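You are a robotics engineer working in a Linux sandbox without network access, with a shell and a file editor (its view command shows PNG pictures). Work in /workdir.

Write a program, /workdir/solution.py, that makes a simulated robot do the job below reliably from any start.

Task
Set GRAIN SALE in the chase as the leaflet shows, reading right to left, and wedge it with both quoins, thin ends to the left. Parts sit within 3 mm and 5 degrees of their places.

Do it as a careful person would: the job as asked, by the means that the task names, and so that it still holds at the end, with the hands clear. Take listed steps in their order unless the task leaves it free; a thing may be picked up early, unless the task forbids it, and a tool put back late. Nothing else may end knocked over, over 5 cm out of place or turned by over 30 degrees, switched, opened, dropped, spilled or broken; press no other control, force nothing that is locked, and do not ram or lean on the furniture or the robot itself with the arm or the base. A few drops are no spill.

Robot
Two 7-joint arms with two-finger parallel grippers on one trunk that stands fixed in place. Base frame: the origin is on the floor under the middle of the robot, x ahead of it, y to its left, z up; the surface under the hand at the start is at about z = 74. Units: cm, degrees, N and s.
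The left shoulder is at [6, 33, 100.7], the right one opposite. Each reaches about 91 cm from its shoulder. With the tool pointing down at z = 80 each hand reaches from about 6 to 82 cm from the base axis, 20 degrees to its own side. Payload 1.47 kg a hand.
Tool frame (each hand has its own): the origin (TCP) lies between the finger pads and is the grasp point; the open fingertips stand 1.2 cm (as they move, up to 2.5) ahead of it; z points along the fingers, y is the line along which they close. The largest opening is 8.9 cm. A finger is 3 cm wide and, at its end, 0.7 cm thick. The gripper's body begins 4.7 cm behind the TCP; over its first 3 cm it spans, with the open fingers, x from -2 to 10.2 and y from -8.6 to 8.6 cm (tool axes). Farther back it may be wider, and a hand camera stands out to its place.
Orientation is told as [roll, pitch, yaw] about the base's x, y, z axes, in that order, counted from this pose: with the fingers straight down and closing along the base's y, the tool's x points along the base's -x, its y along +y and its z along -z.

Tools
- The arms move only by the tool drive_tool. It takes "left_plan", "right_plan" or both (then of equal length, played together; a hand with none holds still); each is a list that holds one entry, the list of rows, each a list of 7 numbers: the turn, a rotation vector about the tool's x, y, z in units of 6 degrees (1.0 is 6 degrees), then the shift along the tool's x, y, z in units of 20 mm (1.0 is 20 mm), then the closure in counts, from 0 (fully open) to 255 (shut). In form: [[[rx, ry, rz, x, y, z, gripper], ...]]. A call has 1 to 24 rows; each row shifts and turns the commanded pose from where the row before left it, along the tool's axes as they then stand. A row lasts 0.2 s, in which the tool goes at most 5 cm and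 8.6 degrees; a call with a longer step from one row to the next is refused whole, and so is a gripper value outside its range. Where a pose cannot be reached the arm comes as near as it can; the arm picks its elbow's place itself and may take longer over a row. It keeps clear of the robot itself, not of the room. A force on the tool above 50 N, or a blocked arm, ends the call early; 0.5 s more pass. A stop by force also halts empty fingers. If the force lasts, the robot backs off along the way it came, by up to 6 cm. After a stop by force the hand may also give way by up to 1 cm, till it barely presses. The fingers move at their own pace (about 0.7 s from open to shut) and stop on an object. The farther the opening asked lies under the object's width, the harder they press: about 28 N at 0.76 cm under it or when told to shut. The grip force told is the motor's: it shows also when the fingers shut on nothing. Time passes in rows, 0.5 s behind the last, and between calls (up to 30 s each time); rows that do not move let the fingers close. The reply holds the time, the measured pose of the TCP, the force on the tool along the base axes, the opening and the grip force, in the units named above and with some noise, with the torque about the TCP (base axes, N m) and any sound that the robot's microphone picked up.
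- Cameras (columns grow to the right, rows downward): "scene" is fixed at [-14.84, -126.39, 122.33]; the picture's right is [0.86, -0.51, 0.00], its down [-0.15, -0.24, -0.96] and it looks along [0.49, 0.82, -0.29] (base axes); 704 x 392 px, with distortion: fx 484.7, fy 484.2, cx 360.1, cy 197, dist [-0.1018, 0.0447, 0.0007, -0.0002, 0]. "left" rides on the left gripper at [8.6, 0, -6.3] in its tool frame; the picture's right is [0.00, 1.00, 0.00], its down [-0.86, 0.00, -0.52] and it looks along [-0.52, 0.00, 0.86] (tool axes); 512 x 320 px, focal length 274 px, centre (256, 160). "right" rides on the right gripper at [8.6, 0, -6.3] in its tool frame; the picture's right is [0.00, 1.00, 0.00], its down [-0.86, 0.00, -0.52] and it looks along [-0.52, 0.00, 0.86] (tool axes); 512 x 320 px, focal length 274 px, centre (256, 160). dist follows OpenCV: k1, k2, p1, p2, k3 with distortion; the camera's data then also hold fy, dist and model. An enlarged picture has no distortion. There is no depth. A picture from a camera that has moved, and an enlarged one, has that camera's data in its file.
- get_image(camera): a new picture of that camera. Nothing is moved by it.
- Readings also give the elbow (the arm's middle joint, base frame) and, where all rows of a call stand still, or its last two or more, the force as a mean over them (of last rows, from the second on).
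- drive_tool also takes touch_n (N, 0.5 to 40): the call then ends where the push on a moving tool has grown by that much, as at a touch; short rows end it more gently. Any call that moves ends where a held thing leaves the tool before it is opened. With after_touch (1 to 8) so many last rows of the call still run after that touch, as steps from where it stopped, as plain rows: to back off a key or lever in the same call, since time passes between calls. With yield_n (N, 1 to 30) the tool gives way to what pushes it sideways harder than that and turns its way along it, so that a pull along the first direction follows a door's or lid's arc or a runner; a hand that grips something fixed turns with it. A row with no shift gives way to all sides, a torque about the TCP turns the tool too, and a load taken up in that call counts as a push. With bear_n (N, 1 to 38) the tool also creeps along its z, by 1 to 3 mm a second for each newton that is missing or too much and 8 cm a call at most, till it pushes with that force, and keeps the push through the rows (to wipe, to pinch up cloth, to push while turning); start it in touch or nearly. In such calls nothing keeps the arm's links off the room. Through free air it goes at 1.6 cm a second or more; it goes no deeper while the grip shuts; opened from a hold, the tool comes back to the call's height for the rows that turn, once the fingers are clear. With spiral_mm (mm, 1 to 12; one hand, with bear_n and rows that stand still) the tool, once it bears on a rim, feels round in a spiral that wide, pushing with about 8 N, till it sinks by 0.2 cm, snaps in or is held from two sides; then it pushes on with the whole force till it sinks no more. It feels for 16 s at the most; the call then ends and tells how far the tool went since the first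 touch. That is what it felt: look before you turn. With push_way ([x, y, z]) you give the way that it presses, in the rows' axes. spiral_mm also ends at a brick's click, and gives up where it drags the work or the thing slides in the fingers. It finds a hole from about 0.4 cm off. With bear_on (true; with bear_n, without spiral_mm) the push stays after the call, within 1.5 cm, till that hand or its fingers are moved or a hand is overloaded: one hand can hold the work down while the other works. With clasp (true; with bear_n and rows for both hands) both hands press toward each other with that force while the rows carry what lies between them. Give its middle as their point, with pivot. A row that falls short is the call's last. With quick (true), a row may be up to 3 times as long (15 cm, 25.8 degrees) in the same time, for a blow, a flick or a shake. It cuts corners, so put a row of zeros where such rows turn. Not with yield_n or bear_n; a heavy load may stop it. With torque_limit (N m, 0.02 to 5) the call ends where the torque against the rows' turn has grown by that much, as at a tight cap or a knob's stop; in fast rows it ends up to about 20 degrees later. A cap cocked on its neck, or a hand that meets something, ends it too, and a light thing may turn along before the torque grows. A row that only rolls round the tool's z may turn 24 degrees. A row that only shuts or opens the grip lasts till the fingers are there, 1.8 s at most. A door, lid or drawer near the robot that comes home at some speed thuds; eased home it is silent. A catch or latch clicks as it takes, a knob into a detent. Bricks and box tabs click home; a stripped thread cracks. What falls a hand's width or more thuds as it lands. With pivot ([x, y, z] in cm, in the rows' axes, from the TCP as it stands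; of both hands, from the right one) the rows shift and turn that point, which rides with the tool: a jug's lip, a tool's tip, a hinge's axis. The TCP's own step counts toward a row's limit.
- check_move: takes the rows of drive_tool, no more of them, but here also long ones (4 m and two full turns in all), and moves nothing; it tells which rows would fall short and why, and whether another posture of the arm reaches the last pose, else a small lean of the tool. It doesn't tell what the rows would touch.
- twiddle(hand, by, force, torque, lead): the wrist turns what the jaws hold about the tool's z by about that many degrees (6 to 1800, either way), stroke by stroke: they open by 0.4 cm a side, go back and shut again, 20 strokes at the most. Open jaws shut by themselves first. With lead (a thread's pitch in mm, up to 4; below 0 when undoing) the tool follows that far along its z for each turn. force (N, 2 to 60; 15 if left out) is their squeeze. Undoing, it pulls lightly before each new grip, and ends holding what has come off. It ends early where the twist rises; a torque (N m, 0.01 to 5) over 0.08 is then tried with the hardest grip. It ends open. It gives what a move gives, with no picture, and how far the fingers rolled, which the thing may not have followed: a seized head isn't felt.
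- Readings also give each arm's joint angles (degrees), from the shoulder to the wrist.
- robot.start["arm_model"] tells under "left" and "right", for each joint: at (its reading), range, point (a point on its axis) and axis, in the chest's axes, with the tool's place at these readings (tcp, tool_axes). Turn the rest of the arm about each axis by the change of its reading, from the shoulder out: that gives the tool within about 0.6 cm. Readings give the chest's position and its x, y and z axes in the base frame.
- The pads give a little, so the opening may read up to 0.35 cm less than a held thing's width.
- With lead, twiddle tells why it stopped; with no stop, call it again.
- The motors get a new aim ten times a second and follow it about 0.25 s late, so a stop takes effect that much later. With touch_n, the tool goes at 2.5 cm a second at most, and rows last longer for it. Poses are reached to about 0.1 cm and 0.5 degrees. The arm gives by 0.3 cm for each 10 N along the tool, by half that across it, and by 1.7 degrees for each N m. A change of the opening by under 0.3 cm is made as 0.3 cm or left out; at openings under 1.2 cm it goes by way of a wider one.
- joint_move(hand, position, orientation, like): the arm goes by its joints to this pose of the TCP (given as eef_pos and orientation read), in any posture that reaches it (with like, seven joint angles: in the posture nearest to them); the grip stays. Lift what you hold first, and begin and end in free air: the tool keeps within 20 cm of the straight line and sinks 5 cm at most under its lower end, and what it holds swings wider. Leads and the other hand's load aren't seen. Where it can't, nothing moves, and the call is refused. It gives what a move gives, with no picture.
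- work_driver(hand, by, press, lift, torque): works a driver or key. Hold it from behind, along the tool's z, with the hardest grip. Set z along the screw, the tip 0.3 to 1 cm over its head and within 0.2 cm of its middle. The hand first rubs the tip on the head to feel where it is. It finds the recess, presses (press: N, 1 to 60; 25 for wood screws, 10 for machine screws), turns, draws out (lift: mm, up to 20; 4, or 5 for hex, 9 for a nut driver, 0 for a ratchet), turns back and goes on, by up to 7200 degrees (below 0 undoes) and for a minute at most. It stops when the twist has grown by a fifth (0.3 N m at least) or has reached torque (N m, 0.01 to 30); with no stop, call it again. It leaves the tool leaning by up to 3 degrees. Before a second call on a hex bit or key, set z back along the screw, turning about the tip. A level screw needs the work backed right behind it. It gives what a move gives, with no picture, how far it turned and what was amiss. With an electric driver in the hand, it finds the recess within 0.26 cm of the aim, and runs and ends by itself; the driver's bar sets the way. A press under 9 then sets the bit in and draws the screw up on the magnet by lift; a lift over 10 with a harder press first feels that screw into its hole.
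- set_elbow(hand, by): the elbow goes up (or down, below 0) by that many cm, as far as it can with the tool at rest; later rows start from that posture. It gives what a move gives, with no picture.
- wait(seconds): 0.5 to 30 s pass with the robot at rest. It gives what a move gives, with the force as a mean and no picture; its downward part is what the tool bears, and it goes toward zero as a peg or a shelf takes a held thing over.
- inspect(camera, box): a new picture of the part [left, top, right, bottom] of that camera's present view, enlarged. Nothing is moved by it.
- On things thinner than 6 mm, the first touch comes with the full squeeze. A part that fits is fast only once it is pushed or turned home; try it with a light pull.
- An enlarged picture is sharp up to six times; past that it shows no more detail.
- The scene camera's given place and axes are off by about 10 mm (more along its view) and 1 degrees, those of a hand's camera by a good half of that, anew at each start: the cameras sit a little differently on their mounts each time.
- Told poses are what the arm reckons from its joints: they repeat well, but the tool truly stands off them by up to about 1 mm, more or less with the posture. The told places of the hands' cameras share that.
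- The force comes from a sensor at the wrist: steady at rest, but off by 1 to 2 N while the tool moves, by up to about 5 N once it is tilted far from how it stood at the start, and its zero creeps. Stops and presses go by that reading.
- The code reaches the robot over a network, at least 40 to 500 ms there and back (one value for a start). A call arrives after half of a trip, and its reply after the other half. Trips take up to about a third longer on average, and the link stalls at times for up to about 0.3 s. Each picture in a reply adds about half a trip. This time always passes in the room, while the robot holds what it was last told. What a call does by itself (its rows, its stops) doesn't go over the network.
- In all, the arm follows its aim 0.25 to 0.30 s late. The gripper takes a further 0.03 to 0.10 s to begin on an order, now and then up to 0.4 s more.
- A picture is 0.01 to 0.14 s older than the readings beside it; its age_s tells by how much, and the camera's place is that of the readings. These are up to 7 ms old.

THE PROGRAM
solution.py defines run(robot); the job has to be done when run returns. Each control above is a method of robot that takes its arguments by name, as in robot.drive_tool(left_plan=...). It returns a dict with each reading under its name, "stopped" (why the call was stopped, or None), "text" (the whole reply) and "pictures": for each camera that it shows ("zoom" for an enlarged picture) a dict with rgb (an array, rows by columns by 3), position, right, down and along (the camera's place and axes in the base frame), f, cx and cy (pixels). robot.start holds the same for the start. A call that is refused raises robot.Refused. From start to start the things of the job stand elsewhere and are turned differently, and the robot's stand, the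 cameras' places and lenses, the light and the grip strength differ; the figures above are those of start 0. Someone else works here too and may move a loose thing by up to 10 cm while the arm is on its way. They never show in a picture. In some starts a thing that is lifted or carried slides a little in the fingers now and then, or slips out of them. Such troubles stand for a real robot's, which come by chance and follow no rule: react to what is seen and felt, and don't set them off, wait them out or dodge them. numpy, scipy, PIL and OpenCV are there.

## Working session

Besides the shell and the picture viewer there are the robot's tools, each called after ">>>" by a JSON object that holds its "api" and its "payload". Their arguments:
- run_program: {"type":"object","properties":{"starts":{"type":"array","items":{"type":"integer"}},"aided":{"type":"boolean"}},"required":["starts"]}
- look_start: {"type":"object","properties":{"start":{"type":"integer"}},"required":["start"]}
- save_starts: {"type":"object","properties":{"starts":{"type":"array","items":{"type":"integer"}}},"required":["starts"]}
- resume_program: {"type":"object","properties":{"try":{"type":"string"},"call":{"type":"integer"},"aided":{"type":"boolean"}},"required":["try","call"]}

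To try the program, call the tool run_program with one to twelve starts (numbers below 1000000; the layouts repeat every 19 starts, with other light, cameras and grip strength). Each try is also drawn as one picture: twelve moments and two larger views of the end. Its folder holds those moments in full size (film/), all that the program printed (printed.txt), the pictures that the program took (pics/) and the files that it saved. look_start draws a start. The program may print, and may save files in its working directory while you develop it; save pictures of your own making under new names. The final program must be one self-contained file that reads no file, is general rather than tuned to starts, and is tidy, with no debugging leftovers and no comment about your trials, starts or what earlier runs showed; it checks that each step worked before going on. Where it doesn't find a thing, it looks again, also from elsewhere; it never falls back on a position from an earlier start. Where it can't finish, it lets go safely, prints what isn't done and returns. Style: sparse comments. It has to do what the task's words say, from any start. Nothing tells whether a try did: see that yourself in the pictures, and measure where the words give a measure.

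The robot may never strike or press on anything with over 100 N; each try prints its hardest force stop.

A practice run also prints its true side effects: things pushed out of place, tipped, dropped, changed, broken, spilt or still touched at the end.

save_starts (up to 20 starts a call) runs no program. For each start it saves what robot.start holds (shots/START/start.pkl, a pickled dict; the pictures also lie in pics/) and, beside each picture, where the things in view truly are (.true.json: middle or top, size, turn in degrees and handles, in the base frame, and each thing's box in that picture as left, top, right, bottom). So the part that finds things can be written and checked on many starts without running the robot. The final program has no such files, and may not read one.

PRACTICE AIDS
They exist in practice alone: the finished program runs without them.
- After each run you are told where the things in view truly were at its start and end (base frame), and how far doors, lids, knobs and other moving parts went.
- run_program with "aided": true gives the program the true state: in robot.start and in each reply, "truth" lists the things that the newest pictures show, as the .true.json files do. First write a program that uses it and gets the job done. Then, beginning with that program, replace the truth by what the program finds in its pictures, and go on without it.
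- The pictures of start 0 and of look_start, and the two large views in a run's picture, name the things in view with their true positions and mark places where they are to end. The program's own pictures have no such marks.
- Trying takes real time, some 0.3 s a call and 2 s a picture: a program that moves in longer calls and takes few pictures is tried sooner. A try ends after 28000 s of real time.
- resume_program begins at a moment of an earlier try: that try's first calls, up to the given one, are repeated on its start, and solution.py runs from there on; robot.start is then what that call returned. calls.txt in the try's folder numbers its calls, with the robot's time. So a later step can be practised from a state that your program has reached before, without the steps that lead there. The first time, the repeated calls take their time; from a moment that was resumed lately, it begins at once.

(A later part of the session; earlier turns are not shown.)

```bash
cd /workdir; cat dev/s5_drive.py dev/z_dev.py dev/tv.py dev/pick.py
```

```text
class Failed(Exception):
    """A step did not go as it should."""


class Arm(Links):
    """Moves one hand and keeps track of the pose that it was last told."""

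    def __init__(self, robot, name):
        super().__init__(robot.start, name)
        self.robot, self.name, self.reading = robot, name, robot.start
        self.height_error, self.grip, self.held_width = 0.0, OPEN, None
        self.aim = self.measured()
        picture = robot.start["pictures"][name]
        camera = np.eye(4)
        camera[:3] = np.transpose([picture[k] for k in ("right", "down", "along", "position")])
        camera[:3, :3] = Rotation.from_matrix(camera[:3, :3]).as_matrix()
        self.mount = np.linalg.inv(self.aim) @ camera

    def read(self, key):
        return self.reading[f"{self.name}_{key}"]

    def measured(self):
        pose = rigid(np.array(self.read("eef_pos")) - (0, 0, self.height_error))
        pose[:3, :3] = Rotation.from_euler("xyz", self.read("orientation"), degrees=True).as_matrix()
        return pose @ DOWN

    def look(self, window=None):
        if window is None:
            self.reading = self.robot.wait(seconds=0.5)
            self.settle()
            picture = self.robot.get_image(camera=self.name)["pictures"][self.name]
        else:
            picture = self.robot.inspect(camera=self.name, box=window)["pictures"]["zoom"]
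        return View(picture, self.mount, self.measured(), self.read("gripper_width"))

    def settle(self, stop_allowed=False):
        """Checks the last move: that it arrived, and that what was held still is."""
        short = distance(self.aim, self.measured()) > 0.4 or angle(self.aim, self.measured()) > 2
        stopped = self.reading["stopped"]
        if short or (stopped and not stop_allowed):
            self.aim = self.measured()
        if self.held_width and self.read("gripper_width") < self.held_width - 0.4:
            self.held_width = None
            raise Failed("it slipped out of the fingers")
        if short or (stopped and not stop_allowed):
            raise Failed(stopped or "the arm fell short")

    def drive(self, goal, shares, **options):
        """Goes the straight way to `goal`, a row for each share of it; true at a touch."""
        start, closure = self.aim, float(np.clip(255 * (1 - self.grip / OPEN), 0, 255))
        for first in range(0, len(shares), 24):
            rows = []
            for part in shares[first:first + 24]:
                pose = between(start, goal, part)
                step = np.linalg.inv(self.aim) @ pose
                rows.append([*(turn_of(step) / 6).tolist(), *(step[:3, 3] / 2).tolist(), closure])
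                self.aim = pose
            self.reading = self.robot.drive_tool(**{f"{self.name}_plan": [rows]}, **options)
            touched = bool(self.reading["stopped"]) and "touch_n" in options
            if touched:
                way = (goal - start)[:3, 3]
                self.aim = between(start, goal, (self.measured() - start)[:3, 3] @ way / max(way @ way, 1e-6))
            self.settle(touched)
            if touched:
                return True
        return False

    def move(self, goal, grip=None, step=3.0):
        if grip is not None:
            self.grip, self.held_width = grip, None
        count = max(distance(self.aim, goal) / step, angle(self.aim, goal) / 8, 1)
        self.drive(goal, np.linspace(0, 1, int(np.ceil(count)) + 1)[1:])

    def creep(self, goal, force, slow):
        length = max(distance(self.aim, goal), 1e-3)
        left = np.r_[np.arange(0, slow, 0.08), np.arange(slow, 30, 0.3)]
        return self.drive(goal, 1 - left[left < length][::-1] / length, touch_n=force)

    def feel(self, goal, force=3.0, slow=0.8):
        """Moves until something is touched, the last `slow` cm at a crawl; true at a touch.

        The force reads false at speed, so a touch before the crawl has to come twice.
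        """
        while self.creep(goal, force, slow):
            here, left = self.aim, distance(self.aim, goal)
            if left < slow:
                return True
            self.move(between(here, goal, -0.15 / left))
            if self.creep(between(here, goal, min(0.35 / left, 1)), force, 1):
                return True
        return False

    def lower(self, goal, leeway=0.15, force=5.0):
        """Goes down to `goal`, or to just above what it meets within `leeway` of it."""
        if self.feel(goal, force, 0.16):
            if distance(self.aim, goal) > leeway:
                raise Failed("something was in the way")
            self.move(shifted(self.aim, (0, 0, 0.1)))

    def close_on(self, width):
        self.move(self.aim, max(width - 0.9, 0))
        if not -0.45 < self.read("gripper_width") - width < 0.25:
            raise Failed("the fingers did not get hold of it")
        self.held_width = self.read("gripper_width")

    def jump(self, goal, joints):
        angles = Rotation.from_matrix((goal @ DOWN)[:3, :3]).as_euler("xyz", degrees=True)
        position = goal[:3, 3] + (0, 0, self.height_error)
        try:
            self.reading = self.robot.joint_move(hand=self.name, position=position.tolist(),
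                                                 orientation=angles.tolist(), like=joints.tolist())
        except self.robot.Refused as refusal:
            raise Failed(str(refusal)) from None
        self.aim = goal
        self.settle()

    def legs(self, start, goal, length):
        """Poses from `start` on to `goal`, turning the way that the wrist allows."""
        ends = [np.r_[pose[:3, 3], self.twist(pose), attitude(pose)[1:]] for pose in (start, goal)]
        count = int(np.linalg.norm((ends[1] - ends[0])[:3]) // length) + 1
        return [tool_pose(v[:3], self.bearing(v[:3]) + self.side * (v[3] + 180), *v[4:])
                for v in np.linspace(*ends, count + 1)[1:]]

    def travel(self, goal, bench, load=np.zeros((0, 3))):
        """Goes through free air, round the leaflet and with no dip on the way."""
        body = np.vstack([HAND, load])
        ends = [moved(pose, body) for pose in (self.aim, goal)]
        lowest = min(points[:, 2].min() for points in ends) - 0.4
        room = min([1.5] + [bench.clearance(points) - 0.3 for points in ends if bench])
        for length, back, up in ((200, 0, 0), (25, 0, 0), (25, 6, 0), (25, 14, 0), (10, 0, 0),
                                 (10, 10, 0), (25, 10, 10), (25, 8, 28)):
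            stops = [self.aim, goal]
            if back:
                stops[1:1] = [shifted(pose, (-min(back, max(pose[0, 3] - 40, 0)), 0, up))
                              for pose in stops]
            poses = [pose for pair in zip(stops, stops[1:]) for pose in self.legs(*pair, length)]
            postures = [np.array(self.read("joint angles"))] + [self.posture(p) for p in poses]
            if any(joints is None for joints in postures):
                continue
            swept = np.vstack([moved(self.forward(joints)[0], body)
                               for pair in zip(postures, postures[1:])
                               for joints in np.linspace(*pair, 20)[1:]])
            swept[:, 2] -= self.height_error
            if swept[:, 2].min() > lowest and (not bench or bench.clearance(swept) > room):
                for pose, joints in zip(poses, postures[1:]):
                    self.jump(pose, joints)
                return
        raise Failed("there is no free way")




# ---- development hooks ----
import pickle, traceback
np.set_printoptions(precision=2, suppress=True, linewidth=170)
LOG, NOTES = [], []
def _fmt(v):
    if isinstance(v, np.ndarray) and v.shape == (4, 4): return f"{v[:3, 3]}{np.round(turn_of(v), 1)}"
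    if isinstance(v, (float, np.floating)): return f"{v:.2f}"
    return str(v)
def _note(self, *what):
    t = max(a.reading["time"] for a in self.arms)
    NOTES.append(f"{t:6.1f} p{len(LOG)} " + " ".join(map(_fmt, what)))
Job.note = _note
_look = Arm.look
def _look2(self, part=None):
    class R:
        def __getattr__(s, k):
            def f(**kw):
                r = getattr(robot0, k)(**kw)
                if k != "wait": s.pic = dict(list(r["pictures"].values())[0])
                return r
            return f
    robot0, self.robot = self.robot, R()
    try: v = _look(self, part); p = self.robot.pic
    finally: self.robot = robot0
    m = self.measured()
    p.update(tag=traceback.extract_stack(limit=2)[0].name, hand=self.name, tcp=m[:3, 3], R=m[:3, :3], w=self.read("gripper_width"), mount=self.mount, chase=JOB.chase, t=self.reading["time"],
             loose=[(q.name, q.pose) for q in JOB.loose], placed=[(q.name, q.pose) for q in JOB.placed],
             carried=JOB.carried and (JOB.carried[0].name, JOB.carried[1]))
    LOG.append(p); return v
Arm.look = _look2
_init = Job.__init__
def _init2(self, robot):
    global JOB; JOB = self; _init(self, robot)
Job.__init__ = _init2
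def _wrap(cls, name, show):
    f = getattr(cls, name)
    def g(self, *a, **k):
        try: r = f(self, *a, **k)
        except Failed as e:
            JOB.note("FAILED in", name, e); raise
        s = show(self, a, r)
        if s: JOB.note(name, *s)
        return r
    setattr(cls, name, g)
_wrap(Job, "take_stock", lambda s, a, r: [f"{p.name}:{p.score:.2f}@{p.pose[0,3]:.0f},{p.pose[1,3]:.0f}" for p in s.loose])
_wrap(Job, "tune", lambda s, a, r: [a[0].name, s.chase, a[0].height_error])
_wrap(Job, "plan", lambda s, a, r: [a[0].name, a[1].pose[:2, 3], r[0].name, attitude(r[1]).round(), None if r[3] is None else r[3][:2, 3]])
_wrap(Job, "spot", lambda s, a, r: [] if r else ["missing"])
_wrap(Arm, "close_on", lambda s, a, r: [a[0], s.held_width])
_wrap(Arm, "settle", lambda s, a, r: [])
_creep = Arm.creep
def _creep2(self, goal, force, slow):
    f0 = np.array(self.read("wrist_force")); way = unit((goal - self.aim)[:3, 3])
    r = _creep(self, goal, force, slow)
    if r and distance(self.aim, goal) >= slow: JOB.note("EARLY", force, distance(self.aim, goal), way, np.array(self.read("wrist_force")) - f0)
    return r
Arm.creep = _creep2
_run = run
def run(robot):
    try: _run(robot)
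    except Exception:
        NOTES.append(traceback.format_exc()[-700:]); NOTES.append(max((a.reading for a in JOB.arms), key=lambda r: r["time"])["text"][:900])
    open("notes.txt", "w").write("\n".join(NOTES) + "\n")
    pickle.dump((LOG, JOB.bench and dict(vars(JOB.bench))), open("log.pkl", "wb"))
    print(len(JOB.placed), "placed", sum("RETRY" in n for n in NOTES), "retries")
import pickle,time,sys
exec(open('dev/s1_model.py').read()); exec(open('dev/s2_view.py').read())
import os
if os.path.exists('dev/s3_find.py'): exec(open('dev/s3_find.py').read())
NAME={'steel chase':'chase','long furniture stick':'long stick','short furniture stick':'short stick','brass rule':'rule','blank quad':'quad','tapered foot stick':'foot stick'}
def kind(n): return NAME.get(n) or (n.split()[1].upper() if 'letter' in n else n)
def tpose(t): return flat(*t['centre'][:2],74,t['yaw'])
NOM=np.eye(4); NOM[:3]=np.array([[0,1,0],[-.856,0,-.517],[-.517,0,.856],[8.6,0,-6.28]]).T; NOM[:3,:3]=Rotation.from_matrix(NOM[:3,:3]).as_matrix()
def mk(p,mount=NOM):
    tool=np.eye(4); tool[:3,:3]=p['R']; tool[:3,3]=p['tcp']
    v=View(p,mount,tool,p['w']); v.tag=p['tag']; v.raw=p['rgb']; return v
def draw(v,things,K=2,others=()):
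    im=cv2.resize(np.asarray(v.raw),None,fx=K,fy=K,interpolation=cv2.INTER_CUBIC)
    for shape,pose in things:
        e=Edges(v,shape,pose,others); e.match(pose,1.5)
        good=e.weight*np.exp(-.5*(e.misses(pose)/.9)**2)
        for q,g in zip(e.pixels(pose),good):
            cv2.circle(im,tuple(np.int32(np.round(((q+.5)*K-.5)*16))),12,(0,255,255) if g>.5 else (255,0,255),-1,cv2.LINE_AA,4)
    return im
def sheet(ims,cols=2,name='/tmp/a.png'):
    ims=list(ims)
    while len(ims)%cols: ims.append(ims[0]*0)
    cv2.imwrite(name,np.vstack([np.hstack(ims[i:i+cols]) for i in range(0,len(ims),cols)])[...,::-1])

np.set_printoptions(precision=3,suppress=True,linewidth=170)
import pickle,sys,numpy as np,cv2
# usage: pick.py cols scale RUN:idx,idx ...
cols=int(sys.argv[1]); K=float(sys.argv[2]); ims=[]
for a in sys.argv[3:]:
    r,idx=a.split(':'); L,_=pickle.load(open(f'runs/{r}/log.pkl','rb'))
    for i in map(int,idx.split(',')):
        im=cv2.resize(np.ascontiguousarray(L[i]['rgb']),None,fx=K,fy=K,interpolation=cv2.INTER_CUBIC); cv2.putText(im,f"{r[4:]} {i} {L[i]['tag']}",(4,14),0,.5,(255,0,255),1); ims.append(im)
while len(ims)%cols: ims.append(ims[0]*0)
cv2.imwrite('/tmp/a.png',np.vstack([np.hstack(ims[i:i+cols]) for i in range(0,len(ims),cols)])[...,::-1])
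```

```bash
cd /workdir; cat dev/s6_job.py
```

```text
CARRY = 3.7      # height of a carried part's underside, and of the tips between pushes
SLACK = 0.55     # how far the fingers open to let go
LEFT, UP = np.array([-1.0, 0, 0]), np.array([0, 1.0, 0])


class Step:
    """A part's place in the chase, and how it is held and brought there.

    entry: where the part is let down, counted from its place.
    grip: the middle between the fingertips, in the part's frame. yaw: the hand's, on the part.
    """

    def __init__(self, name, place, method, entry, grip, width, yaw=0.0):
        self.name, self.method, self.width, self.tips = name, method, width, grip[2]
        self.shape, self.place = SHAPES[name], flat(*place, FLOOR)
        self.entry = shifted(self.place, (*entry, 0))
        self.grasps = [grasp(grip, width, yaw + flip) for flip in (0, 180)]


def grasp(tips, width, yaw, tilt=0.0, roll=0.0):
    """The tool's pose for the middle of its fingertips to be at `tips`."""
    return tool_pose(tips, yaw, tilt, roll) @ rigid((0, 0, -tip_length(width)))


def row(names, y):
    """Left to right; the fingers keep off the left neighbour, and the last part's off the wall."""
    x, steps = 1.7 - INNER_X, []
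    for name in names:
        width, last = SHAPES[name].size[0], len(steps) == len(names) - 1
        tips = 0.85 if last and name == "quad" else 0.7
        steps.append(Step(name, (x + width / 2 + 0.02, y), "drop" if last else "slide", (0.8, -1.9),
                          (max(1.8 - width / 2, 0), 0, tips), 5.0))
        x += width + 0.02
    return steps


def leaflet_steps():
    """The parts in the leaflet's order."""
    return [
        Step("long stick", (0, 7.35), "slant", (0, -1.7), (0, 0, 0.6), 1.7),
        Step("short stick", (-7.9, 1.15), "slide", (1.7, -0.8), (0, 0, 0.6), 1.7, 90),
        *row("NIARG", 4.0),
        Step("rule", (0.85, 1.1), "slant", (0, -1.9), (0, 0, 0.7), 0.8),
        *row(["quad", *"ELAS", "quad"], -1.8),
        Step("foot stick", (0, -5.5), "slant", (0, -1.0), (-1.2, 0.3, 0.85), 1.85, 2.3),
        Step("red quoin", (-4.2, -7.255), "wedge", (5.0, -0.5), (0, -1.15, 1.42), 4.0, 90),
        Step("green quoin", (3.6, -6.945), "wedge", (2.8, -0.6), (0, -0.9, 1.42), 4.0, 90),
    ]


def finger_points(tool, width, opening):
    """Points on the fingers' ends, over the way that they close on a width."""
    ys = np.linspace(width / 2 + 0.3, opening / 2 + 0.64, 4)
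    profile = [(y, 0) for y in ys] + [(opening / 2 + 1.3, up) for up in (0.7, 1.5, 2.5)]
    profile += [(y, up) for y in ys[::3] for up in (0.7, 1.5, 2.5)]
    return moved(tool, [(x, side * y, tip_length(width) - up) for x in np.linspace(-1.5, 1.5, 7)
                        for y, up in profile for side in (1, -1)])


def orientations(part):
    return [part.pose @ flat(0, 0, 0, yaw) for yaw in (0, 180)[:1 + (part.name in SYMMETRIC)]]


class Job:
    def __init__(self, robot):
        self.arms = [Arm(robot, "left"), Arm(robot, "right")]
        self.busy = list(self.arms)
        self.bench = self.chase = self.carried = None
        self.loose, self.placed = [], []

    # Moving about

    def park(self, arm):
        arm.travel(tool_pose((30, arm.side * 48, 104), arm.side * 90), self.bench)
        self.busy.remove(arm)

    def go(self, arm, tool, grip=None):
        for other in [other for other in self.busy if other is not arm]:
            self.park(other)
        self.busy = [arm]
        load = np.zeros((0, 3))
        if self.carried:
            part, hold = self.carried
            load = moved(np.linalg.inv(hold), part.shape.corners)
        if angle(arm.aim, tool) > 20 or distance(arm.aim, tool) > 12:
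            arm.travel(tool, self.bench, load)
            if grip in (None, arm.grip):
                return
        arm.move(tool, grip, 2.0)

    def effort(self, arm, tools):
        """How awkward some poses are for an arm; infinite where one cannot be taken."""
        worst = 0.0
        for tool in tools:
            room = self.bench.clearance(moved(tool, HAND)) if self.bench else 50
            joints = arm.posture(tool) if room > 0.3 and arm.side * tool[1, 3] > -28 else None
            if joints is None or joints[3] < 27 or abs(joints[6]) > 171:
                return np.inf
            worst = max(worst, max(50 - joints[3], 0) / 5 + max(joints[3] - 168, 0) / 2
                        + max(3 - room, 0) * 2)
        return worst

    def handy(self, choices):
        """The easiest of some (arm, poses, drawback) choices."""
        costs = [self.effort(arm, tools) + drawback + 3 * (arm not in self.busy)
                 + abs(arm.twist(tools[0]) - arm.twist(arm.aim)) / 100
                 for arm, tools, drawback in choices]
        if not np.isfinite(min(costs)):
            raise Failed("it is out of reach")
        return choices[int(np.argmin(costs))][:2]

    # Seeing

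    def things(self, without=None):
        parts = self.loose + [Part(part.name, self.chase @ part.pose) for part in self.placed]
        return [part for part in parts + [Part("chase", self.chase)] if part is not without]

    def hiders(self, without=None):
        return [(part.shape, part.pose) for part in self.things(without)]

    def overview(self, arm, x=60, z=110, ys=(50, 30, 10)):
        views = []
        for y in ys:
            self.go(arm, tool_pose((x, arm.side * y, z), arm.side * 90, 31), OPEN)
            views.append(arm.look())
        return views

    def prepare(self):
        views = {arm: self.overview(arm) for arm in self.arms}
        every = [view for arm in self.arms for view in views[arm]]
        self.bench, self.chase = Bench(every), find_chase(every)
        if self.chase is None:
            self.seek_chase()
        for arm in self.arms[::-1]:
            self.tune(arm, views[arm])
        self.bench = Bench(every)
        self.take_stock(every)

    def seek_chase(self):
        for x, z in ((55, 108), (46, 104)):
            for arm in sorted(self.arms, key=lambda arm: arm not in self.busy):
                chase = find_chase(self.overview(arm, x, z, (2, 16)))
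                if chase is not None:
                    self.chase = chase
                    return
        raise Failed("the chase is not to be seen")

    def tune(self, arm, earlier):
        """Finds the camera's mount from views of the chase from all round."""
        away = self.chase[:2, 3] - arm.shoulder[:2]
        middle = arm.shoulder[:2] + unit(away) * min(np.linalg.norm(away) - 3, 63)
        views = []
        for twist, aside, z in ((-140, 0, 93), (-50, 9, 95), (-50, -9, 95), (40, 0, 93),
                                (130, 0, 93), (130, 0, 86)):
            tool = tool_pose((*middle, z), arm.bearing(self.chase[:3, 3]) + arm.side * (twist + 180))
            tool = tool @ rigid((0, aside, 0))
            tools = [shifted(tool, (*-unit(away) * back, 0)) for back in (0, 4, 8, 12)]
            for tool in [tool for tool in tools if self.effort(arm, [tool]) < 4][:1]:
                self.go(arm, tool)
                views.append(arm.look())
        edges = moved(self.chase, SHAPES["chase"].samples[:, :3])
        near = [view for view in views + earlier if view.sees(edges).mean() > 0.4]
        mount, self.chase, found = calibrate(near, self.chase)
        if found < 0.55:
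            raise Failed("the chase did not show clearly")
        arm.mount = mount
        for view in earlier:
            view.pose = view.tool @ mount

    def scan(self, view):
        """The parts that a view shows on the table."""
        skip = self.bench.off_table(view) | cover(view, moved(self.chase, SHAPES["chase"].corners))
        return find_parts(view, TABLE, skip, [(SHAPES["chase"], self.chase)])

    def take_stock(self, views):
        """Adds the parts that some views show, and drops those whose place they show bare."""
        for view in views:
            bare = Colours(view).table
            self.loose = [part for part in self.loose
                          if share(view, bare, moved(part.pose, part.shape.samples[:, :3] * 0.7)) < 0.6]
        for part in self.loose:
            part.score = min(part.score, 0.6)
        self.loose = distinct([part for view in views for part in self.scan(view)] + self.loose)

    def gaze(self, point, reach):
        """A view of a point from above, taken `reach` cm from it."""
        choices = []
        for arm in self.arms:
            for yaw in range(0, 360, 45):
                for tilt in (31, 15, 0, 50):
                    tool = tool_pose((0, 0, 0), yaw, tilt)
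                    camera = tool @ arm.mount
                    eye = point - reach * unit(camera[:3, 2] - 0.12 * camera[:3, 1])
                    choices.append((arm, [shifted(tool, eye - camera[:3, 3])], abs(tilt - 31) / 10))
        arm, (tool,) = self.handy(choices)
        self.go(arm, tool, OPEN)
        return arm.look()

    def follow_chase(self, view, others=()):
        """Corrects the chase's pose; false where it is not where it was."""
        pose, found, count = fit([view], SHAPES["chase"], self.chase, ways(0.6, 0.6, about_z=2),
                                 self.hiders()[:-1] + list(others))
        self.note("chase", np.linalg.inv(self.chase) @ pose, found, count)
        if found > 0.5 and count > 50:
            self.chase = pose
        return found > 0.5 and count > 50

    def spot(self, arm, part):
        """Takes a close look at a part; false where it is not there."""
        view = arm.look()
        colours, others = Colours(view), self.hiders(part)
        if part.name in ("N", "red quoin", "green quoin") and judge(
                view, colours, part.name, part.pose, others).score > 0.6:
            x, y = view.project(moved(part.pose, [(0, 0, 1.5)]))[0].clip((96, 60), (416, 260))
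            view = arm.look([int(x) - 96, int(y) - 60, int(x) + 96, int(y) + 60])
            colours = Colours(view)
        yaws = (0,) if part.name in SYMMETRIC else (0, 180)
        found = [judge(view, colours, part.name, part.pose @ flat(0, 0, 0, yaw), others) for yaw in yaws]
        best = max(found, key=lambda found: found.score)
        self.note("spot", part.name, np.linalg.inv(part.pose) @ best.pose, *[f.score for f in found])
        if best.score > 0.65:
            part.pose = best.pose
        return best.score > 0.65

    # Fetching

    def approach(self, arm, tool):
        """Where the hand looks from before it grasps at `tool`."""
        return shifted(tool, (*unit(arm.shoulder - tool[:3, 3])[:2], 8))

    def taking(self, arm, part, tool, width):
        fingers = finger_points(tool, width, width + 1.2)
        if any(other.holds(fingers, 0.15) for other in self.things(part)
               if distance(other.pose, tool) < 7 + other.shape.size.max()):
            return np.inf
        return self.effort(arm, [tool, shifted(tool, (0, 0, CARRY)), self.approach(arm, tool)])

    def setting(self, step):
        """The arms and grasps that can bring a part to its place, each with its effort."""
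        poses = [step.entry, shifted(step.entry, (0, 0, CARRY - FLOOR))]
        poses += [step.place] * (step.method == "wedge")
        choices = [(self.effort(arm, [self.chase @ pose @ hold for pose in poses]), arm, hold)
                   for arm in self.arms for hold in step.grasps]
        return [choice for choice in choices if np.isfinite(choice[0])]

    def direct(self, step, part, settings, pose=None):
        """The best (cost, arm, pose, grasp) to bring a part straight to its place."""
        best = (np.inf, None, None, None)
        for cost, arm, hold in settings:
            for lying in orientations(part if pose is None else Part(part.name, pose)):
                turn = abs(arm.twist(lying @ hold) - arm.twist(self.chase @ step.entry @ hold))
                total = cost + self.taking(arm, part, lying @ hold, step.width) + turn / 100
                best = min(best, (total + 1.5 * (arm not in self.busy), arm, lying, hold),
                           key=lambda choice: choice[0])
        return best

    def any_grasps(self, part):
        """(arm, grasp, width) for every way to get hold of a part, the plainest first."""
        size, middle = part.shape.size, part.shape.outline.mean(0)
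        ways_round = [(yaw, size[0] if yaw % 180 else size[1]) for yaw in (0, 90, 180, 270)]
        leans = [(tilt, roll) for tilt in range(0, 50, 8) for roll in (0, 12, -12, 24, -24)]
        for tilt, roll in sorted(leans + [(-10, 0), (-18, 0)], key=lambda v: abs(v[0]) + 2.5 * abs(v[1])):
            for yaw, width in ways_round:
                if part.name == "foot stick" and width < 6:
                    yaw, width = yaw + 2.3, 1.8
                height = 0.4 + (1.5 * np.sin(np.radians(abs(tilt)))
                                + (width / 2 + 1) * np.sin(np.radians(abs(roll))))
                if width < 6 and height < part.shape.height - 0.1:
                    for arm in self.arms:
                        yield arm, grasp((*middle, height), width, yaw, tilt, roll), width

    def free_places(self, part):
        """Poses on the table with room round them, the nearest first."""
        others = [other.footprint() for other in self.things(part)]
        points = grid(np.arange(32, 74, 3), np.arange(-54, 55, 3), TABLE)
        points = points[np.argsort(np.linalg.norm(points - part.pose[:3, 3], axis=1)
                                   + 0.7 * np.linalg.norm(points - self.chase[:3, 3], axis=1))]
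        for point in points:
            for yaw in range(0, 360, 45) if self.bench.inset(point) > 3 else ():
                pose = flat(*point, yaw_of(part.pose) + yaw)
                room = Part(part.name, pose).footprint(1.5)
                if (min(map(self.bench.inset, room)) > 0 and self.bench.clearance(room) > 0
                        and not any(overlap(room, other) > 0 for other in others)):
                    yield pose

    def staging(self, step, part, settings, arm, hold, width):
        """A free pose where this grasp can set a part down, and from which it can go on."""
        for pose in self.free_places(part):
            if np.linalg.norm((pose @ hold)[:2, 3] - arm.shoulder[:2]) < 70 + abs(attitude(hold)[1]) / 4 \
                    and any(np.linalg.norm(pose[:2, 3] - other.shoulder[:2]) < 67 for _, other, _ in settings) \
                    and self.taking(arm, part, pose @ hold, width) < 2 \
                    and self.direct(step, part, settings, pose)[0] < min(s[0] for s in settings) + 6:
                return pose
        return None

    def plan(self, step, part):
        """(arm, grasp, width, stage): stage is where to set the part down first, or None."""
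        settings = self.setting(step)
        if not settings:
            raise Failed("its place is out of reach")
        cost, arm, pose, hold = self.direct(step, part, settings)
        if cost < min(choice[0] for choice in settings) + 9:
            part.pose = pose
            return arm, hold, step.width, None
        for limit in (3, 20):
            for arm, hold, width in self.any_grasps(part):
                if self.taking(arm, part, part.pose @ hold, width) < limit:
                    stage = self.staging(step, part, settings, arm, hold, width)
                    if stage is not None:
                        return arm, hold, width, stage
        raise Failed("it is out of reach")

    def choose(self, step):
        for x, z in ((60, 110), (50, 104), (None, None)):
            parts = [part for part in self.loose if part.name == step.name]
            if parts:
                settings = self.setting(step)
                return min(parts, key=lambda part: self.direct(step, part, settings)[0])
            if x:
                arms = sorted(self.arms, key=lambda arm: arm not in self.busy)
                self.take_stock([view for arm in arms for view in self.overview(arm, x, z)])
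        raise Failed("it is not to be seen")

    def take(self, arm, part, hold, width):
        tool = part.pose @ hold
        arm.move(shifted(tool, (0, 0, part.shape.height + 0.4)), min(width + 1.2, OPEN))
        arm.lower(tool)
        arm.close_on(width)
        self.loose.remove(part)
        self.carried = part, hold
        arm.look()
        arm.move(shifted(tool, (0, 0, TABLE + CARRY - part.pose[2, 3])), step=1.0)

    def fetch(self, step):
        """Ends with the part in a hand that can set it; returns the arm and its grasp."""
        for _ in range(8):
            part = self.choose(step)
            arm, hold, width, stage = self.plan(step, part)
            before = part.pose
            self.go(arm, self.approach(arm, part.pose @ hold), OPEN)
            if not self.spot(arm, part):
                self.loose.remove(part)
                self.take_stock([self.gaze(part.pose[:3, 3], 32)])
            elif distance(part.pose, before) < 1.0 and angle(part.pose, before) < 8:
                self.take(arm, part, hold, width)
                if stage is None:
                    return arm, hold
                self.put_down(arm, stage)
        raise Failed("it could not be got hold of")

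    def release(self, arm, slack):
        arm.move(arm.aim, min(arm.read("gripper_width") + slack, OPEN))
        self.carried = None

    def put_down(self, arm, pose):
        part, hold = self.carried
        self.go(arm, shifted(pose @ hold, (0, 0, CARRY)))
        arm.feel(shifted(pose @ hold, (0, 0, -0.15)), 4, 0.5)
        self.release(arm, 1.2)
        self.loose.append(Part(part.name, pose))
        arm.move(shifted(arm.aim, (0, 0, 7)))

    # Setting

    def along(self, arm, shift):
        """The hand's aim, shifted along the chase's axes."""
        return shifted(arm.aim, self.chase[:3, :3] @ shift)

    def rise(self, arm):
        lowest = moved(arm.aim, [(0, 0, 2.5)])[0, 2]
        if self.carried:
            part, hold = self.carried
            lowest = moved(arm.aim @ np.linalg.inv(hold), part.shape.corners)[:, 2].min()
        if lowest < TABLE + CARRY - 0.2:
            arm.move(shifted(arm.aim, (0, 0, TABLE + CARRY - lowest)), step=1.0)

    def check_hold(self, arm, step, hold):
        """Looks at the chase and at the part in the hand."""
        view = arm.look()
        pose = view.tool @ np.linalg.inv(hold)
        if not self.follow_chase(view, [(step.shape, pose)]):
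            raise Failed("the chase has moved")

    def touch(self, arm, way, gap):
        """Slides the held part on until it meets what stands `gap` cm ahead."""
        start = arm.aim
        touched = arm.feel(self.along(arm, way * (gap + 0.8)), 3, 1.3)
        self.note("touch", touched, round(distance(arm.aim, start) - gap, 2))
        if not touched:
            raise Failed("it did not meet its neighbour")

    def slide_in(self, arm, step, hold):
        """Lets a part down beside its neighbour and slides it over until they touch."""
        tool, way = self.chase @ step.entry @ hold, UP if step.name == "short stick" else LEFT
        arm.move(shifted(tool, (0, 0, CARRY - FLOOR - 0.4)))
        arm.lower(shifted(tool, (0, 0, 0.12)), 0.7)
        self.touch(arm, way, (step.place - step.entry)[:3, 3] @ way)

    def drop_in(self, arm, step, hold, way, gap, depth):
        """Slides a part over the wall's top against its neighbour, then lets it down."""
        tool = self.chase @ shifted(step.entry, (0, 0, WALL - FLOOR)) @ hold
        arm.move(shifted(tool, (0, 0, 1.2)))
        if not arm.feel(shifted(tool, (0, 0, -0.35)), 3, 0.8):
            raise Failed("the wall was not felt")
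        self.note("wall", round(arm.aim[2, 3] - tool[2, 3], 2))
        arm.move(shifted(arm.aim, (0, 0, 0.1)))
        self.touch(arm, way, gap)
        arm.move(self.along(arm, -0.07 * way))
        arm.lower(shifted(arm.aim, (0, 0, -depth)), 0.3, 4)

    def end_in(self, arm, step, hold):
        depth = step.tips - 0.1 if step.name == "quad" else WALL - FLOOR
        self.drop_in(arm, step, hold, LEFT, (step.entry - step.place)[0, 3], depth)

    def slant_in(self, arm, step, hold):
        """Puts a long part's left end against the wall, then lets the right end down."""
        half, slant, gap = step.shape.size[0] / 2, 3.2, 0.75
        high = WALL + 0.3 - 2 * half * np.sin(np.radians(slant))
        low = FLOOR + (1.72 - step.tips if step.name == "foot stick" else 0.1)
        lift = max(low - high - half * np.sin(np.radians(slant)), 0)
        end = step.entry @ flat(gap - half, 0, high + lift - FLOOR)
        tool = self.chase @ end @ rigid(turn=(0, -slant, 0)) @ flat(half, 0, 0) @ hold
        arm.move(shifted(tool, (0, 0, 1.8)))
        arm.lower(tool)
        self.touch(arm, LEFT, gap)
        end = np.linalg.inv(self.chase) @ arm.aim @ np.linalg.inv(hold) @ flat(-half, 0, 0)
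        level = self.chase @ flat(end[0, 3] - 0.08 + half, step.entry[1, 3], low) @ hold
        if arm.feel(level, 6, 3) and distance(arm.aim, level) > 0.1:
            raise Failed("its right end caught on the wall")

    def wedge_in(self, arm, step, hold):
        """Lets a quoin down where the gap is wide; the right finger then drives it left."""
        x, y = (step.place - step.entry)[:2, 3]
        self.drop_in(arm, step, hold, UP, y - x * TAPER, WALL - FLOOR)
        self.release(arm, 0.8)
        spare = (arm.read("gripper_width") - step.width) / 2
        goal = self.chase @ shifted(step.place, (-spare - 2.2, 0.02, 0)) @ hold
        goal[2, 3] = arm.aim[2, 3]
        for force in (3, 5, 7):
            touched = arm.feel(goal, force, 3.2)
            self.note("wedge", step.name, force, touched, round(distance(arm.aim, goal) - 2.2, 2))
            arm.move(self.along(arm, -0.25 * LEFT))

    def push(self, tips, way, length, edgewise=False, skim=False):
        """Pushes with the shut fingers from `tips` along `way`, both in the chase's frame."""
        yaw = np.degrees(np.arctan2(way[1], way[0])) + (0 if edgewise else 90)
        choices = []
        for arm in self.arms:
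            for flip in (0, 180):
                tool = self.chase @ grasp(tips, 0, yaw + flip)
                end = shifted(tool, self.chase[:3, :3] @ way * length)
                choices.append((arm, [shifted(tool, (0, 0, CARRY - tips[2])), tool, end], 0))
        arm, (above, tool, end) = self.handy(choices)
        self.go(arm, above, 0)
        if skim:
            if not arm.feel(shifted(tool, (0, 0, WALL - 0.3 - tips[2])), 3, 0.6):
                raise Failed("the wall was not felt")
            self.note("skim", round(arm.aim[2, 3] - tool[2, 3] + tips[2] - WALL, 2))
            arm.move(shifted(arm.aim, (0, 0, 0.08)))
        else:
            arm.lower(tool)
        end[2, 3] = arm.aim[2, 3]
        touched = arm.feel(end, 4, 0.9)
        self.note("push", touched, round(distance(arm.aim, end), 2))
        arm.move(self.along(arm, -0.3 * way))
        self.rise(arm)

    def push_up(self, step, pose):
        x, y = pose[:2, 3]
        width, length = step.shape.size
        gap = step.place[1, 3] - y + 0.5
        if step.name == "short stick":
            self.push((x + 0.95, y - length / 2 - 1.5, FLOOR + 0.95), UP, gap + 0.86)
        elif step.name == "long stick":
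            self.push((x, y - length / 2 - 1.7, FLOOR + 0.95), UP, gap + 1.06)
        elif step.name == "rule":
            self.push((x, y - length / 2 - 2.0, FLOOR + 0.3), UP, gap + 0.5, edgewise=True)
        elif step.name == "foot stick":
            self.push((1.0, -INNER_Y - 0.2, WALL + 0.1), UP, 2.25, skim=True)
        elif step.name == "quad":
            self.push((x - width / 2 + 1.8, -INNER_Y - 0.2, WALL + 0.1), UP, 3.96, skim=True)
        else:
            self.push((x + max(1.75 - width / 2, 0), y - length / 2 - 1.3, FLOOR + 1.65), UP, gap + 0.66)

    def push_left(self, step, pose):
        x, y = pose[:2, 3]
        right, gap = x + step.shape.size[0] / 2, x - step.place[0, 3] + 0.5
        if step.name in ("I", "quad"):
            self.push((right + 2.0, y, FLOOR + 0.3), LEFT, gap + 0.5, edgewise=True)
        elif step.name == "short stick":
            self.push((right + 1.7, y, FLOOR + 0.95), LEFT, gap + 1.06)
        else:
            self.push((right + 1.3, y, FLOOR + 1.65), LEFT, gap + 0.66)

    def view_chase(self, step):
        """A slanting view of a step's place, from the foot of the chase if that can be had."""
        x, y = step.place[:2, 3]
        arm, (tool,) = self.handy([
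            (arm, [self.chase @ tool_pose((x * part, y * part, 12), yaw)], drawback + 1 - part)
            for arm in self.arms for yaw, drawback in ((90, 0), (270, 3), (0, 4), (180, 4))
            for part in (1, 0.6)])
        self.go(arm, tool, OPEN)
        return arm.look()

    def inspect(self, step):
        """The pose in the chase of a part that stands between its entry and its place, or None."""
        view = self.view_chase(step)
        if not self.follow_chase(view, [(step.shape, self.chase @ step.place)]):
            self.seek_chase()
            view = self.view_chase(step)
            if not self.follow_chase(view, [(step.shape, self.chase @ step.place)]):
                raise Failed("the chase did not show clearly")
        x, y = (step.entry - step.place)[:2, 3]
        best = (0.55, None)
        for seed in grid(np.arange(0, x + 0.4, 0.7), np.arange(0, y - 0.4, -0.7), 0):
            pose, found, count = fit([view], step.shape, self.chase @ shifted(step.place, seed),
                                     ways(0.5, 0.5, about_z=3), self.hiders())
            if step.name in FACES:
                found = (found + face_match(view, step.name, pose)) / 2
            best = max(best, (found * min(1, count / 25), np.linalg.inv(self.chase) @ pose), key=lambda e: e[0])
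        self.note("seen", step.name, best[0], None if best[1] is None else np.linalg.inv(step.place) @ best[1])
        return best[1]

    def bring(self, step):
        """Puts a part in the chase; returns where it should now stand."""
        arm, hold = self.fetch(step)
        self.go(arm, self.chase @ shifted(step.entry, (0, 0, CARRY - FLOOR)) @ hold)
        self.check_hold(arm, step, hold)
        {"slant": self.slant_in, "wedge": self.wedge_in, "drop": self.end_in,
         "slide": self.slide_in}[step.method](arm, step, hold)
        if self.carried:
            self.release(arm, SLACK)
        self.rise(arm)
        x, y = (step.entry - step.place)[:2, 3]
        return shifted(step.place, {"short stick": (x, 0, 0)}.get(step.name, (0, y * (step.method != "wedge"), 0)))

    def seat(self, step, pose):
        """Pushes a part home and looks, until it is there."""
        for _ in range(4):
            x, y = (pose - step.place)[:2, 3]
            if step.method != "wedge":
                if x > 0.25 and step.method == "slide" and y > -0.5:
                    self.push_left(step, pose)
                else:
                    self.push_up(step, pose)
            pose = self.inspect(step)
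            if pose is None:
                raise Failed("it does not stand where it was put")
            if step.method == "wedge" or (distance(pose, step.place) < 0.25 and angle(pose, step.place) < 3):
                self.placed.append(Part(step.name, pose))
                return
        raise Failed("it does not go home")

    def let_go(self, step):
        """Frees the hand after a mishap; returns where that happened."""
        arm = self.busy[0]
        point = arm.aim[:3, 3] * (1, 1, 0) + (0, 0, TABLE)
        if not arm.held_width and arm.grip > 0:
            self.release(arm, SLACK)
        self.rise(arm)
        if self.carried:
            part, hold = self.carried
            part.pose = arm.aim @ np.linalg.inv(hold)
            stage = self.staging(step, part, self.setting(step), arm, hold, arm.held_width)
            if stage is None:
                raise Failed("there is no room to set it down")
            self.put_down(arm, stage)
        else:
            self.take_stock([self.gaze(point, 32)])

    def carry_out(self, step):
        pose = None
        for attempt in range(5):
            try:
                if attempt:
                    self.let_go(step)
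                    pose = self.inspect(step)
                return self.seat(step, self.bring(step) if pose is None else pose)
            except Failed as failure:
                trouble = failure
                self.note("RETRY", step.name, failure)
        raise trouble

    def note(self, *what):
        pass


def run(robot):
    job = Job(robot)
    job.prepare()
    for step in leaflet_steps():
        job.carry_out(step)
    for arm in list(job.busy):
        job.park(arm)
```

View /workdir/start0/pics/000_scene.png

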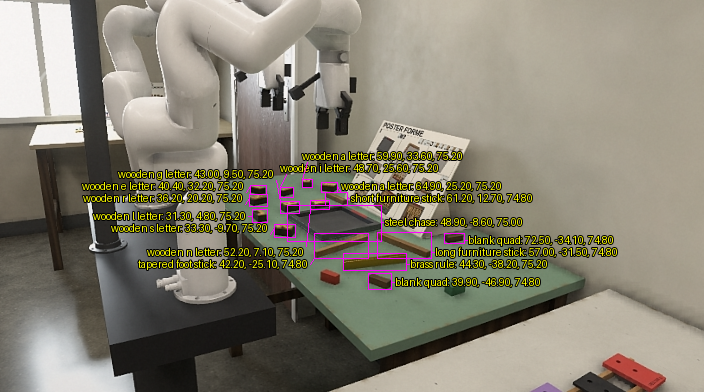

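```bash
cd /workdir; ls runs/010_start8 runs/010_start8/film | head -50; ls runs/ -la | head -40; ls pics | head; ls shots | head -30; cat runs/010_start8/notes.txt | cut -c1-170 | head -150
```

```text
runs/010_start8:
calls.txt
film
film.png
log.pkl
notes.txt
pics
printed.txt
solution.py

runs/010_start8/film:
00_0s.png
01_34s.png
02_83s.png
03_118s.png
04_171s.png
05_247s.png
06_382s.png
07_534s.png
08_701s.png
09_822s.png
10_965s.png
11_1075s.png
total 88
drwxr-xr-x 22 agent agent 4096 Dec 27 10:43 .
drwxr-xr-x  7 agent agent 4096 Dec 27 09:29 ..
drwxr-xr-x  3 agent agent 4096 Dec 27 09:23 002_start1
drwxr-xr-x  4 agent agent 4096 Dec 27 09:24 003_start0
drwxr-xr-x  4 agent agent 4096 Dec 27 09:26 004_start0
drwxr-xr-x  4 agent agent 4096 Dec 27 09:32 005_start0
drwxr-xr-x  4 agent agent 4096 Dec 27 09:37 006_start0
drwxr-xr-x  4 agent agent 4096 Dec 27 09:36 006_start5
drwxr-xr-x  4 agent agent 4096 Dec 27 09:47 007_start0
drwxr-xr-x  4 agent agent 4096 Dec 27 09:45 007_start1
drwxr-xr-x  4 agent agent 4096 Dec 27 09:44 007_start15
drwxr-xr-x  4 agent agent 4096 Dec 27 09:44 007_start17
drwxr-xr-x  4 agent agent 4096 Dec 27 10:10 008_start15
drwxr-xr-x  4 agent agent 4096 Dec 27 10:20 009_start14
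drwxr-xr-x  4 agent agent 4096 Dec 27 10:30 009_start17
drwxr-xr-x  4 agent agent 4096 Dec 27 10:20 009_start5
drwxr-xr-x  4 agent agent 4096 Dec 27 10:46 010_start0
drwxr-xr-x  4 agent agent 4096 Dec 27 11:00 010_start14
drwxr-xr-x  4 agent agent 4096 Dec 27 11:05 010_start17
drwxr-xr-x  4 agent agent 4096 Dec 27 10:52 010_start2
drwxr-xr-x  4 agent agent 4096 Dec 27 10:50 010_start5
drwxr-xr-x  4 agent agent 4096 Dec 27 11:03 010_start8
0
1
10
11
12
13
14
15
16
17
18
2
3
4
5
6
7
8
9
  45.2 p12 tune right [48.16 -8.24 74.  ][  0.    0.  -88.9] 0.00
  74.1 p18 tune left [48.11 -8.24 74.  ][  0.    0.  -88.8] 0.00
  74.1 p18 take_stock S:0.97@49,7 A:0.96@51,37 L:0.95@63,14 A:0.95@41,9 G:0.95@42,19 E:0.94@65,31 R:0.92@72,16 N:0.91@51,24 I:0.86@28,13 foot stick:0.98@38,-37 short stic
 100.3 p24 take_stock S:0.97@49,7 A:0.96@51,37 L:0.95@63,14 A:0.95@41,9 G:0.95@42,19 E:0.94@65,31 R:0.92@72,16 N:0.91@51,24 I:0.86@28,13 short stick:0.98@33,31 foot stick
 122.1 p30 take_stock A:0.97@41,9 A:0.97@51,37 S:0.97@49,7 G:0.96@42,19 L:0.95@63,14 E:0.93@65,31 N:0.92@51,24 R:0.92@72,16 I:0.86@28,14 foot stick:0.98@38,-37 short stic
 122.1 p30 plan long stick [ 47.5  -53.37] right [0. 0. 0.] None
 130.6 p31 spot long stick [-0.01 -0.    0.  ][0.  0.  0.1] 0.98
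 135.5 p31 close_on 1.70 1.71
 142.0 p33 chase [-0.03  0.03  0.  ][ 0.  0. -0.] 0.72 231
 148.2 p33 touch True -0.07
 161.4 p33 push True 0.52
 168.6 p34 chase [0.05 0.05 0.  ][ 0.   0.  -0.1] 0.74 233
 168.6 p34 seen long stick 0.71 [-0.06 -0.05  0.  ][ 0.  0. -0.]
 168.6 p34 plan short stick [32.73 30.66] left [270.   0.   0.] None
 177.7 p35 spot short stick [0.03 0.04 0.  ][ 0.   0.  -0.2] 0.93
 183.6 p35 close_on 1.70 1.71
 189.9 p37 chase [-0.08 -0.07  0.  ][0.  0.  0.3] 0.77 159
 196.2 p37 touch True -0.01
 206.4 p37 push True 0.53
 215.8 p38 chase [ 0.09 -0.03  0.  ][0. 0. 0.] 0.77 164
 215.8 p38 seen short stick 0.91 [-0.01  0.06  0.  ][ 0.   0.  -0.4]
 215.8 p38 plan N [51.13 24.02] left [0. 0. 0.] None
 223.1 p40 spot N [ 0.05 -0.01  0.  ][0.  0.  0.3] 0.74 0.71
 228.4 p40 FAILED in close_on the fingers did not get hold of it
 228.4 p40 RETRY N the fingers did not get hold of it
 235.3 p41 take_stock N:0.97@55,18 G:0.96@42,19 S:0.96@49,7 A:0.95@41,9 R:0.93@72,16 E:0.89@65,31 I:0.87@28,13 I:0.87@28,13 A:0.60@51,37 L:0.60@63,14 foot stick:0.60@38,-
 243.1 p42 chase [-0.    0.05  0.  ][0. 0. 0.] 0.73 192
 243.1 p42 seen N 0.55 None
 243.1 p42 plan N [55.44 18.4 ] left [180.   0.   0.] None
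 246.9 p44 spot N [0.01 0.03 0.  ][0. 0. 0.] 0.79 0.76
 252.4 p44 close_on 5.00 5.01
 258.2 p46 chase [-0.02 -0.01  0.  ][ 0.   0.  -0.1] 0.90 156
 265.8 p46 touch True 0.02
 275.1 p46 push True 0.44
 282.4 p47 chase [0.02 0.02 0.  ][0.  0.  0.2] 0.75 193
 282.4 p47 seen N 0.88 [ 0.04 -0.08  0.  ][ 0.   0.  -0.6]
 282.4 p47 plan I [27.83 13.5 ] left [0. 0. 0.] None
 288.8 p48 spot I [-0.   -0.04  0.  ][0.  0.  0.3] 0.91
 293.9 p48 close_on 5.00 5.01
 300.1 p50 chase [-0.02 -0.06  0.  ][ 0.   0.  -0.2] 0.88 217
 307.0 p50 touch True 0.04
 316.6 p50 push True 0.46
 327.2 p51 chase [0.02 0.06 0.  ][ 0.   0.  -0.1] 0.77 218
 327.2 p51 seen I 0.80 [ 0.03 -0.09  0.  ][ 0.   0.  -0.5]
 327.2 p51 plan A [51.35 37.12] left [180.   0.   0.] None
 332.0 p52 spot A [0.03 0.02 0.  ][0.  0.  0.1] 0.91 0.56
 337.5 p52 close_on 5.00 5.01
 344.9 p54 chase [ 0.03 -0.03  0.  ][ 0.   0.  -0.1] 0.88 177
 352.8 p54 touch True 0.09
 361.1 p54 EARLY 4 0.99 [1.   0.02 0.  ] [-0.6 -0.2 -0.2]
 365.5 p54 push True 0.40
 372.6 p55 chase [-0.01  0.04  0.  ][0.  0.  0.2] 0.80 218
 372.6 p55 seen A 0.81 [ 0.1  -0.22  0.  ][ 0.   0.  -0.3]
 372.6 p55 plan R [72.38 15.92] left [180. -18.   0.] [71. 18.]
 382.8 p56 spot R [-0.03  0.05  0.  ][ 0.   0.  -0.3] 0.87 0.70
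 388.0 p56 close_on 5.00 5.01
 398.4 p57 plan R [71. 18.] left [180.   0.   0.] None
 401.6 p58 spot R [-0.14 -0.04  0.  ][ 0.   0.  -0.1] 0.91 0.74
 407.6 p58 close_on 5.00 5.01
 418.2 p60 chase [-0.02 -0.04  0.  ][ 0.   0.  -0.1] 0.78 248
 425.4 p60 touch True 0.19
 432.5 p60 EARLY 4 1.95 [1.   0.02 0.  ] [-0.2  0.3  0.1]
 438.8 p60 push True 0.50
 446.2 p61 chase [ 0.04 -0.    0.  ][0.  0.  0.1] 0.84 216
 446.2 p61 seen R 0.86 [-0.07 -0.04  0.  ][ 0.   0.  -0.2]
 446.2 p61 plan G [41.71 19.37] left [180.   0.   0.] None
 453.1 p62 spot G [-0.02  0.01  0.  ][0.  0.  0.2] 0.87 0.72
 458.8 p62 close_on 5.00 5.01
 466.1 p64 chase [-0.02  0.06  0.  ][ 0.   0.  -0.2] 0.68 220
 470.3 p64 wall -0.00
 474.9 p64 touch True 0.19
 486.4 p64 push True 0.55
 493.5 p65 chase [ 0.02 -0.05  0.  ][0. 0. 0.] 0.68 186
 493.5 p65 seen G 0.79 [-0.13 -0.11  0.  ][0.  0.  1.2]
 493.5 p65 plan rule [ 57.5  -34.83] right [0. 0. 0.] None
 500.7 p66 spot rule [ 0.06 -0.11  0.  ][0.  0.  0.2] 0.77
 506.6 p66 close_on 0.80 0.81
 516.4 p68 chase [-0.03  0.03  0.  ][ 0.  0. -0.] 0.67 230
 522.3 p68 touch True -0.08
 538.0 p68 push True 0.52
 542.6 p69 chase [-0.03  0.01  0.  ][0.  0.  0.1] 0.78 234
 542.6 p69 seen rule 0.83 [-0.03  0.01  0.  ][0.  0.  0.1]
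 542.6 p69 plan quad [30.5  -4.49] right [0. 0. 0.] None
 547.8 p70 spot quad [-0.02 -0.03  0.  ][ 0.   0.  -0.2] 0.94
 552.6 p70 close_on 5.00 5.01
 558.2 p72 chase [-0.02 -0.03  0.  ][ 0.   0.  -0.1] 0.63 243
 565.0 p72 touch True 0.07
 572.1 p72 skim 0.00
 575.4 p72 EARLY 4 1.85 [1.   0.02 0.  ] [0.1 0.  0. ]
 581.4 p72 push True 0.35
 588.5 p73 chase [0.03 0.07 0.  ][0.  0.  0.1] 0.66 346
 588.5 p73 seen quad 0.83 [-0.04 -0.15  0.  ][0.  0.  0.2]
 588.5 p73 plan E [64.69 30.72] left [180.   0.   0.] None
 596.9 p74 spot E [-0.04  0.01  0.  ][ 0.   0.  -0.2] 0.91 0.51
 602.4 p74 close_on 5.00 5.01
 612.4 p76 chase [-0.05 -0.04  0.  ][0.  0.  0.2] 0.86 99
 619.3 p76 touch True 0.05
 629.0 p76 push True 0.40
 636.2 p77 chase [0.05 0.02 0.  ][ 0.   0.  -0.2] 0.75 379
 636.2 p77 seen E 0.89 [-0.02 -0.24  0.  ][ 0.  0. -0.]
 636.2 p77 plan L [63.39 14.48] left [180.  24.   0.] [59. 15.]
 642.6 p78 spot L [0.01 0.1  0.  ][ 0.   0.  -0.1] 0.96 0.39
 649.3 p78 close_on 5.00 5.01
 660.8 p79 plan L [59. 15.] left [0. 0. 0.] None
 670.7 p80 spot L [ 0.05 -0.04  0.  ][0. 0. 0.] 0.88 0.30
 675.8 p80 close_on 5.00 5.01
 684.1 p82 chase [-0.03 -0.1   0.  ][ 0.  0. -0.] 0.85 134
 691.2 p82 touch True 0.05
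 701.4 p82 push True 0.46
 712.0 p83 chase [0.01 0.08 0.  ][0.  0.  0.1] 0.70 396
 712.0 p83 seen L 0.77 [-0.03 -0.17  0.  ][ 0.   0.  -0.1]
 712.0 p83 plan A [41.06  8.73] left [0. 0. 0.] None
 716.5 p84 spot A [ 0.01 -0.02  0.  ][0.  0.  0.3] 0.92 0.57
 722.0 p84 close_on 5.00 5.01
 729.5 p86 chase [-0.   -0.07  0.  ][ 0.   0.  -0.2] 0.86 87
 736.7 p86 touch True 0.11
 745.8 p86 push True 0.44
 756.6 p87 chase [0.01 0.02 0.  ][0.  0.  0.2] 0.78 397
 756.6 p87 seen A 0.87 [-0.1  -0.19  0.  ][ 0.   0.  -0.2]
 756.6 p87 plan S [49.22  7.44] left [180.   0.   0.] None
 761.2 p88 spot S [-0.    0.01  0.  ][ 0.   0.  -0.1] 0.91 0.74
 766.3 p88 close_on 5.00 5.01
 771.5 p90 chase [-0.01  0.08  0.  ][ 0.   0.  -0.1] 0.64 194
 778.7 p90 touch True 0.14
 788.7 p90 push True 0.55
 795.8 p91 chase [ 0.02 -0.03  0.  ][ 0.  0. -0.] 0.75 373
 795.8 p91 seen S 0.80 [-0.1  -0.02  0.  ][ 0.   0.  -0.1]
 795.8 p91 plan quad [ 29.82 -19.77] left [0. 0. 0.] None
 804.0 p92 spot quad [-0.1  -0.02  0.  ][0.  0.  1.1] 0.94
 808.9 p92 close_on 5.00 5.01
 814.0 p94 chase [-0.06 -0.07  0.  ][0. 0. 0.] 0.82 130
 817.9 p94 wall -0.02
 822.5 p94 touch True 0.19
 831.5 p94 skim -0.06
 837.5 p94 push True 0.36
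 848.1 p95 chase [0.08 0.04 0.  ][0. 0. 0.] 0.66 335
 848.1 p95 seen quad 0.88 [-0.11 -0.06  0.  ][ 0.   0.  -0.4]
 848.1 p95 plan foot stick [ 37.88 -36.56] right [2. 0. 0.] None
 857.0 p96 spot foot stick [ 0.18 -0.    0.  ][0.  0.  0.1] 0.94 0.49
 862.1 p96 close_on 1.85 1.89
 869.7 p98 chase [-0.01  0.06  0.  ][ 0.   0.  -0.3] 0.60 160
 875.5 p98 touch True -0.23
 877.0 p98 RETRY foot stick its right end caught on the wall
 891.6 p99 chase [-0.01 -0.02  0.  ][0.  0.  0.3] 0.66 329
 891.6 p99 seen foot stick 0.55 None
 891.6 p99 plan foot stick [35. -9.] right [182.   0.   0.] None
 899.1 p100 spot foot stick [-0.31  0.08  0.  ][0.  0.  0.1] 0.98 0.56
 904.4 p100 close_on 1.85 1.92
 910.4 p102 chase [-0.08 -0.    0.  ][ 0.  0. -0.] 0.68 100
 916.4 p102 touch True 0.01
```

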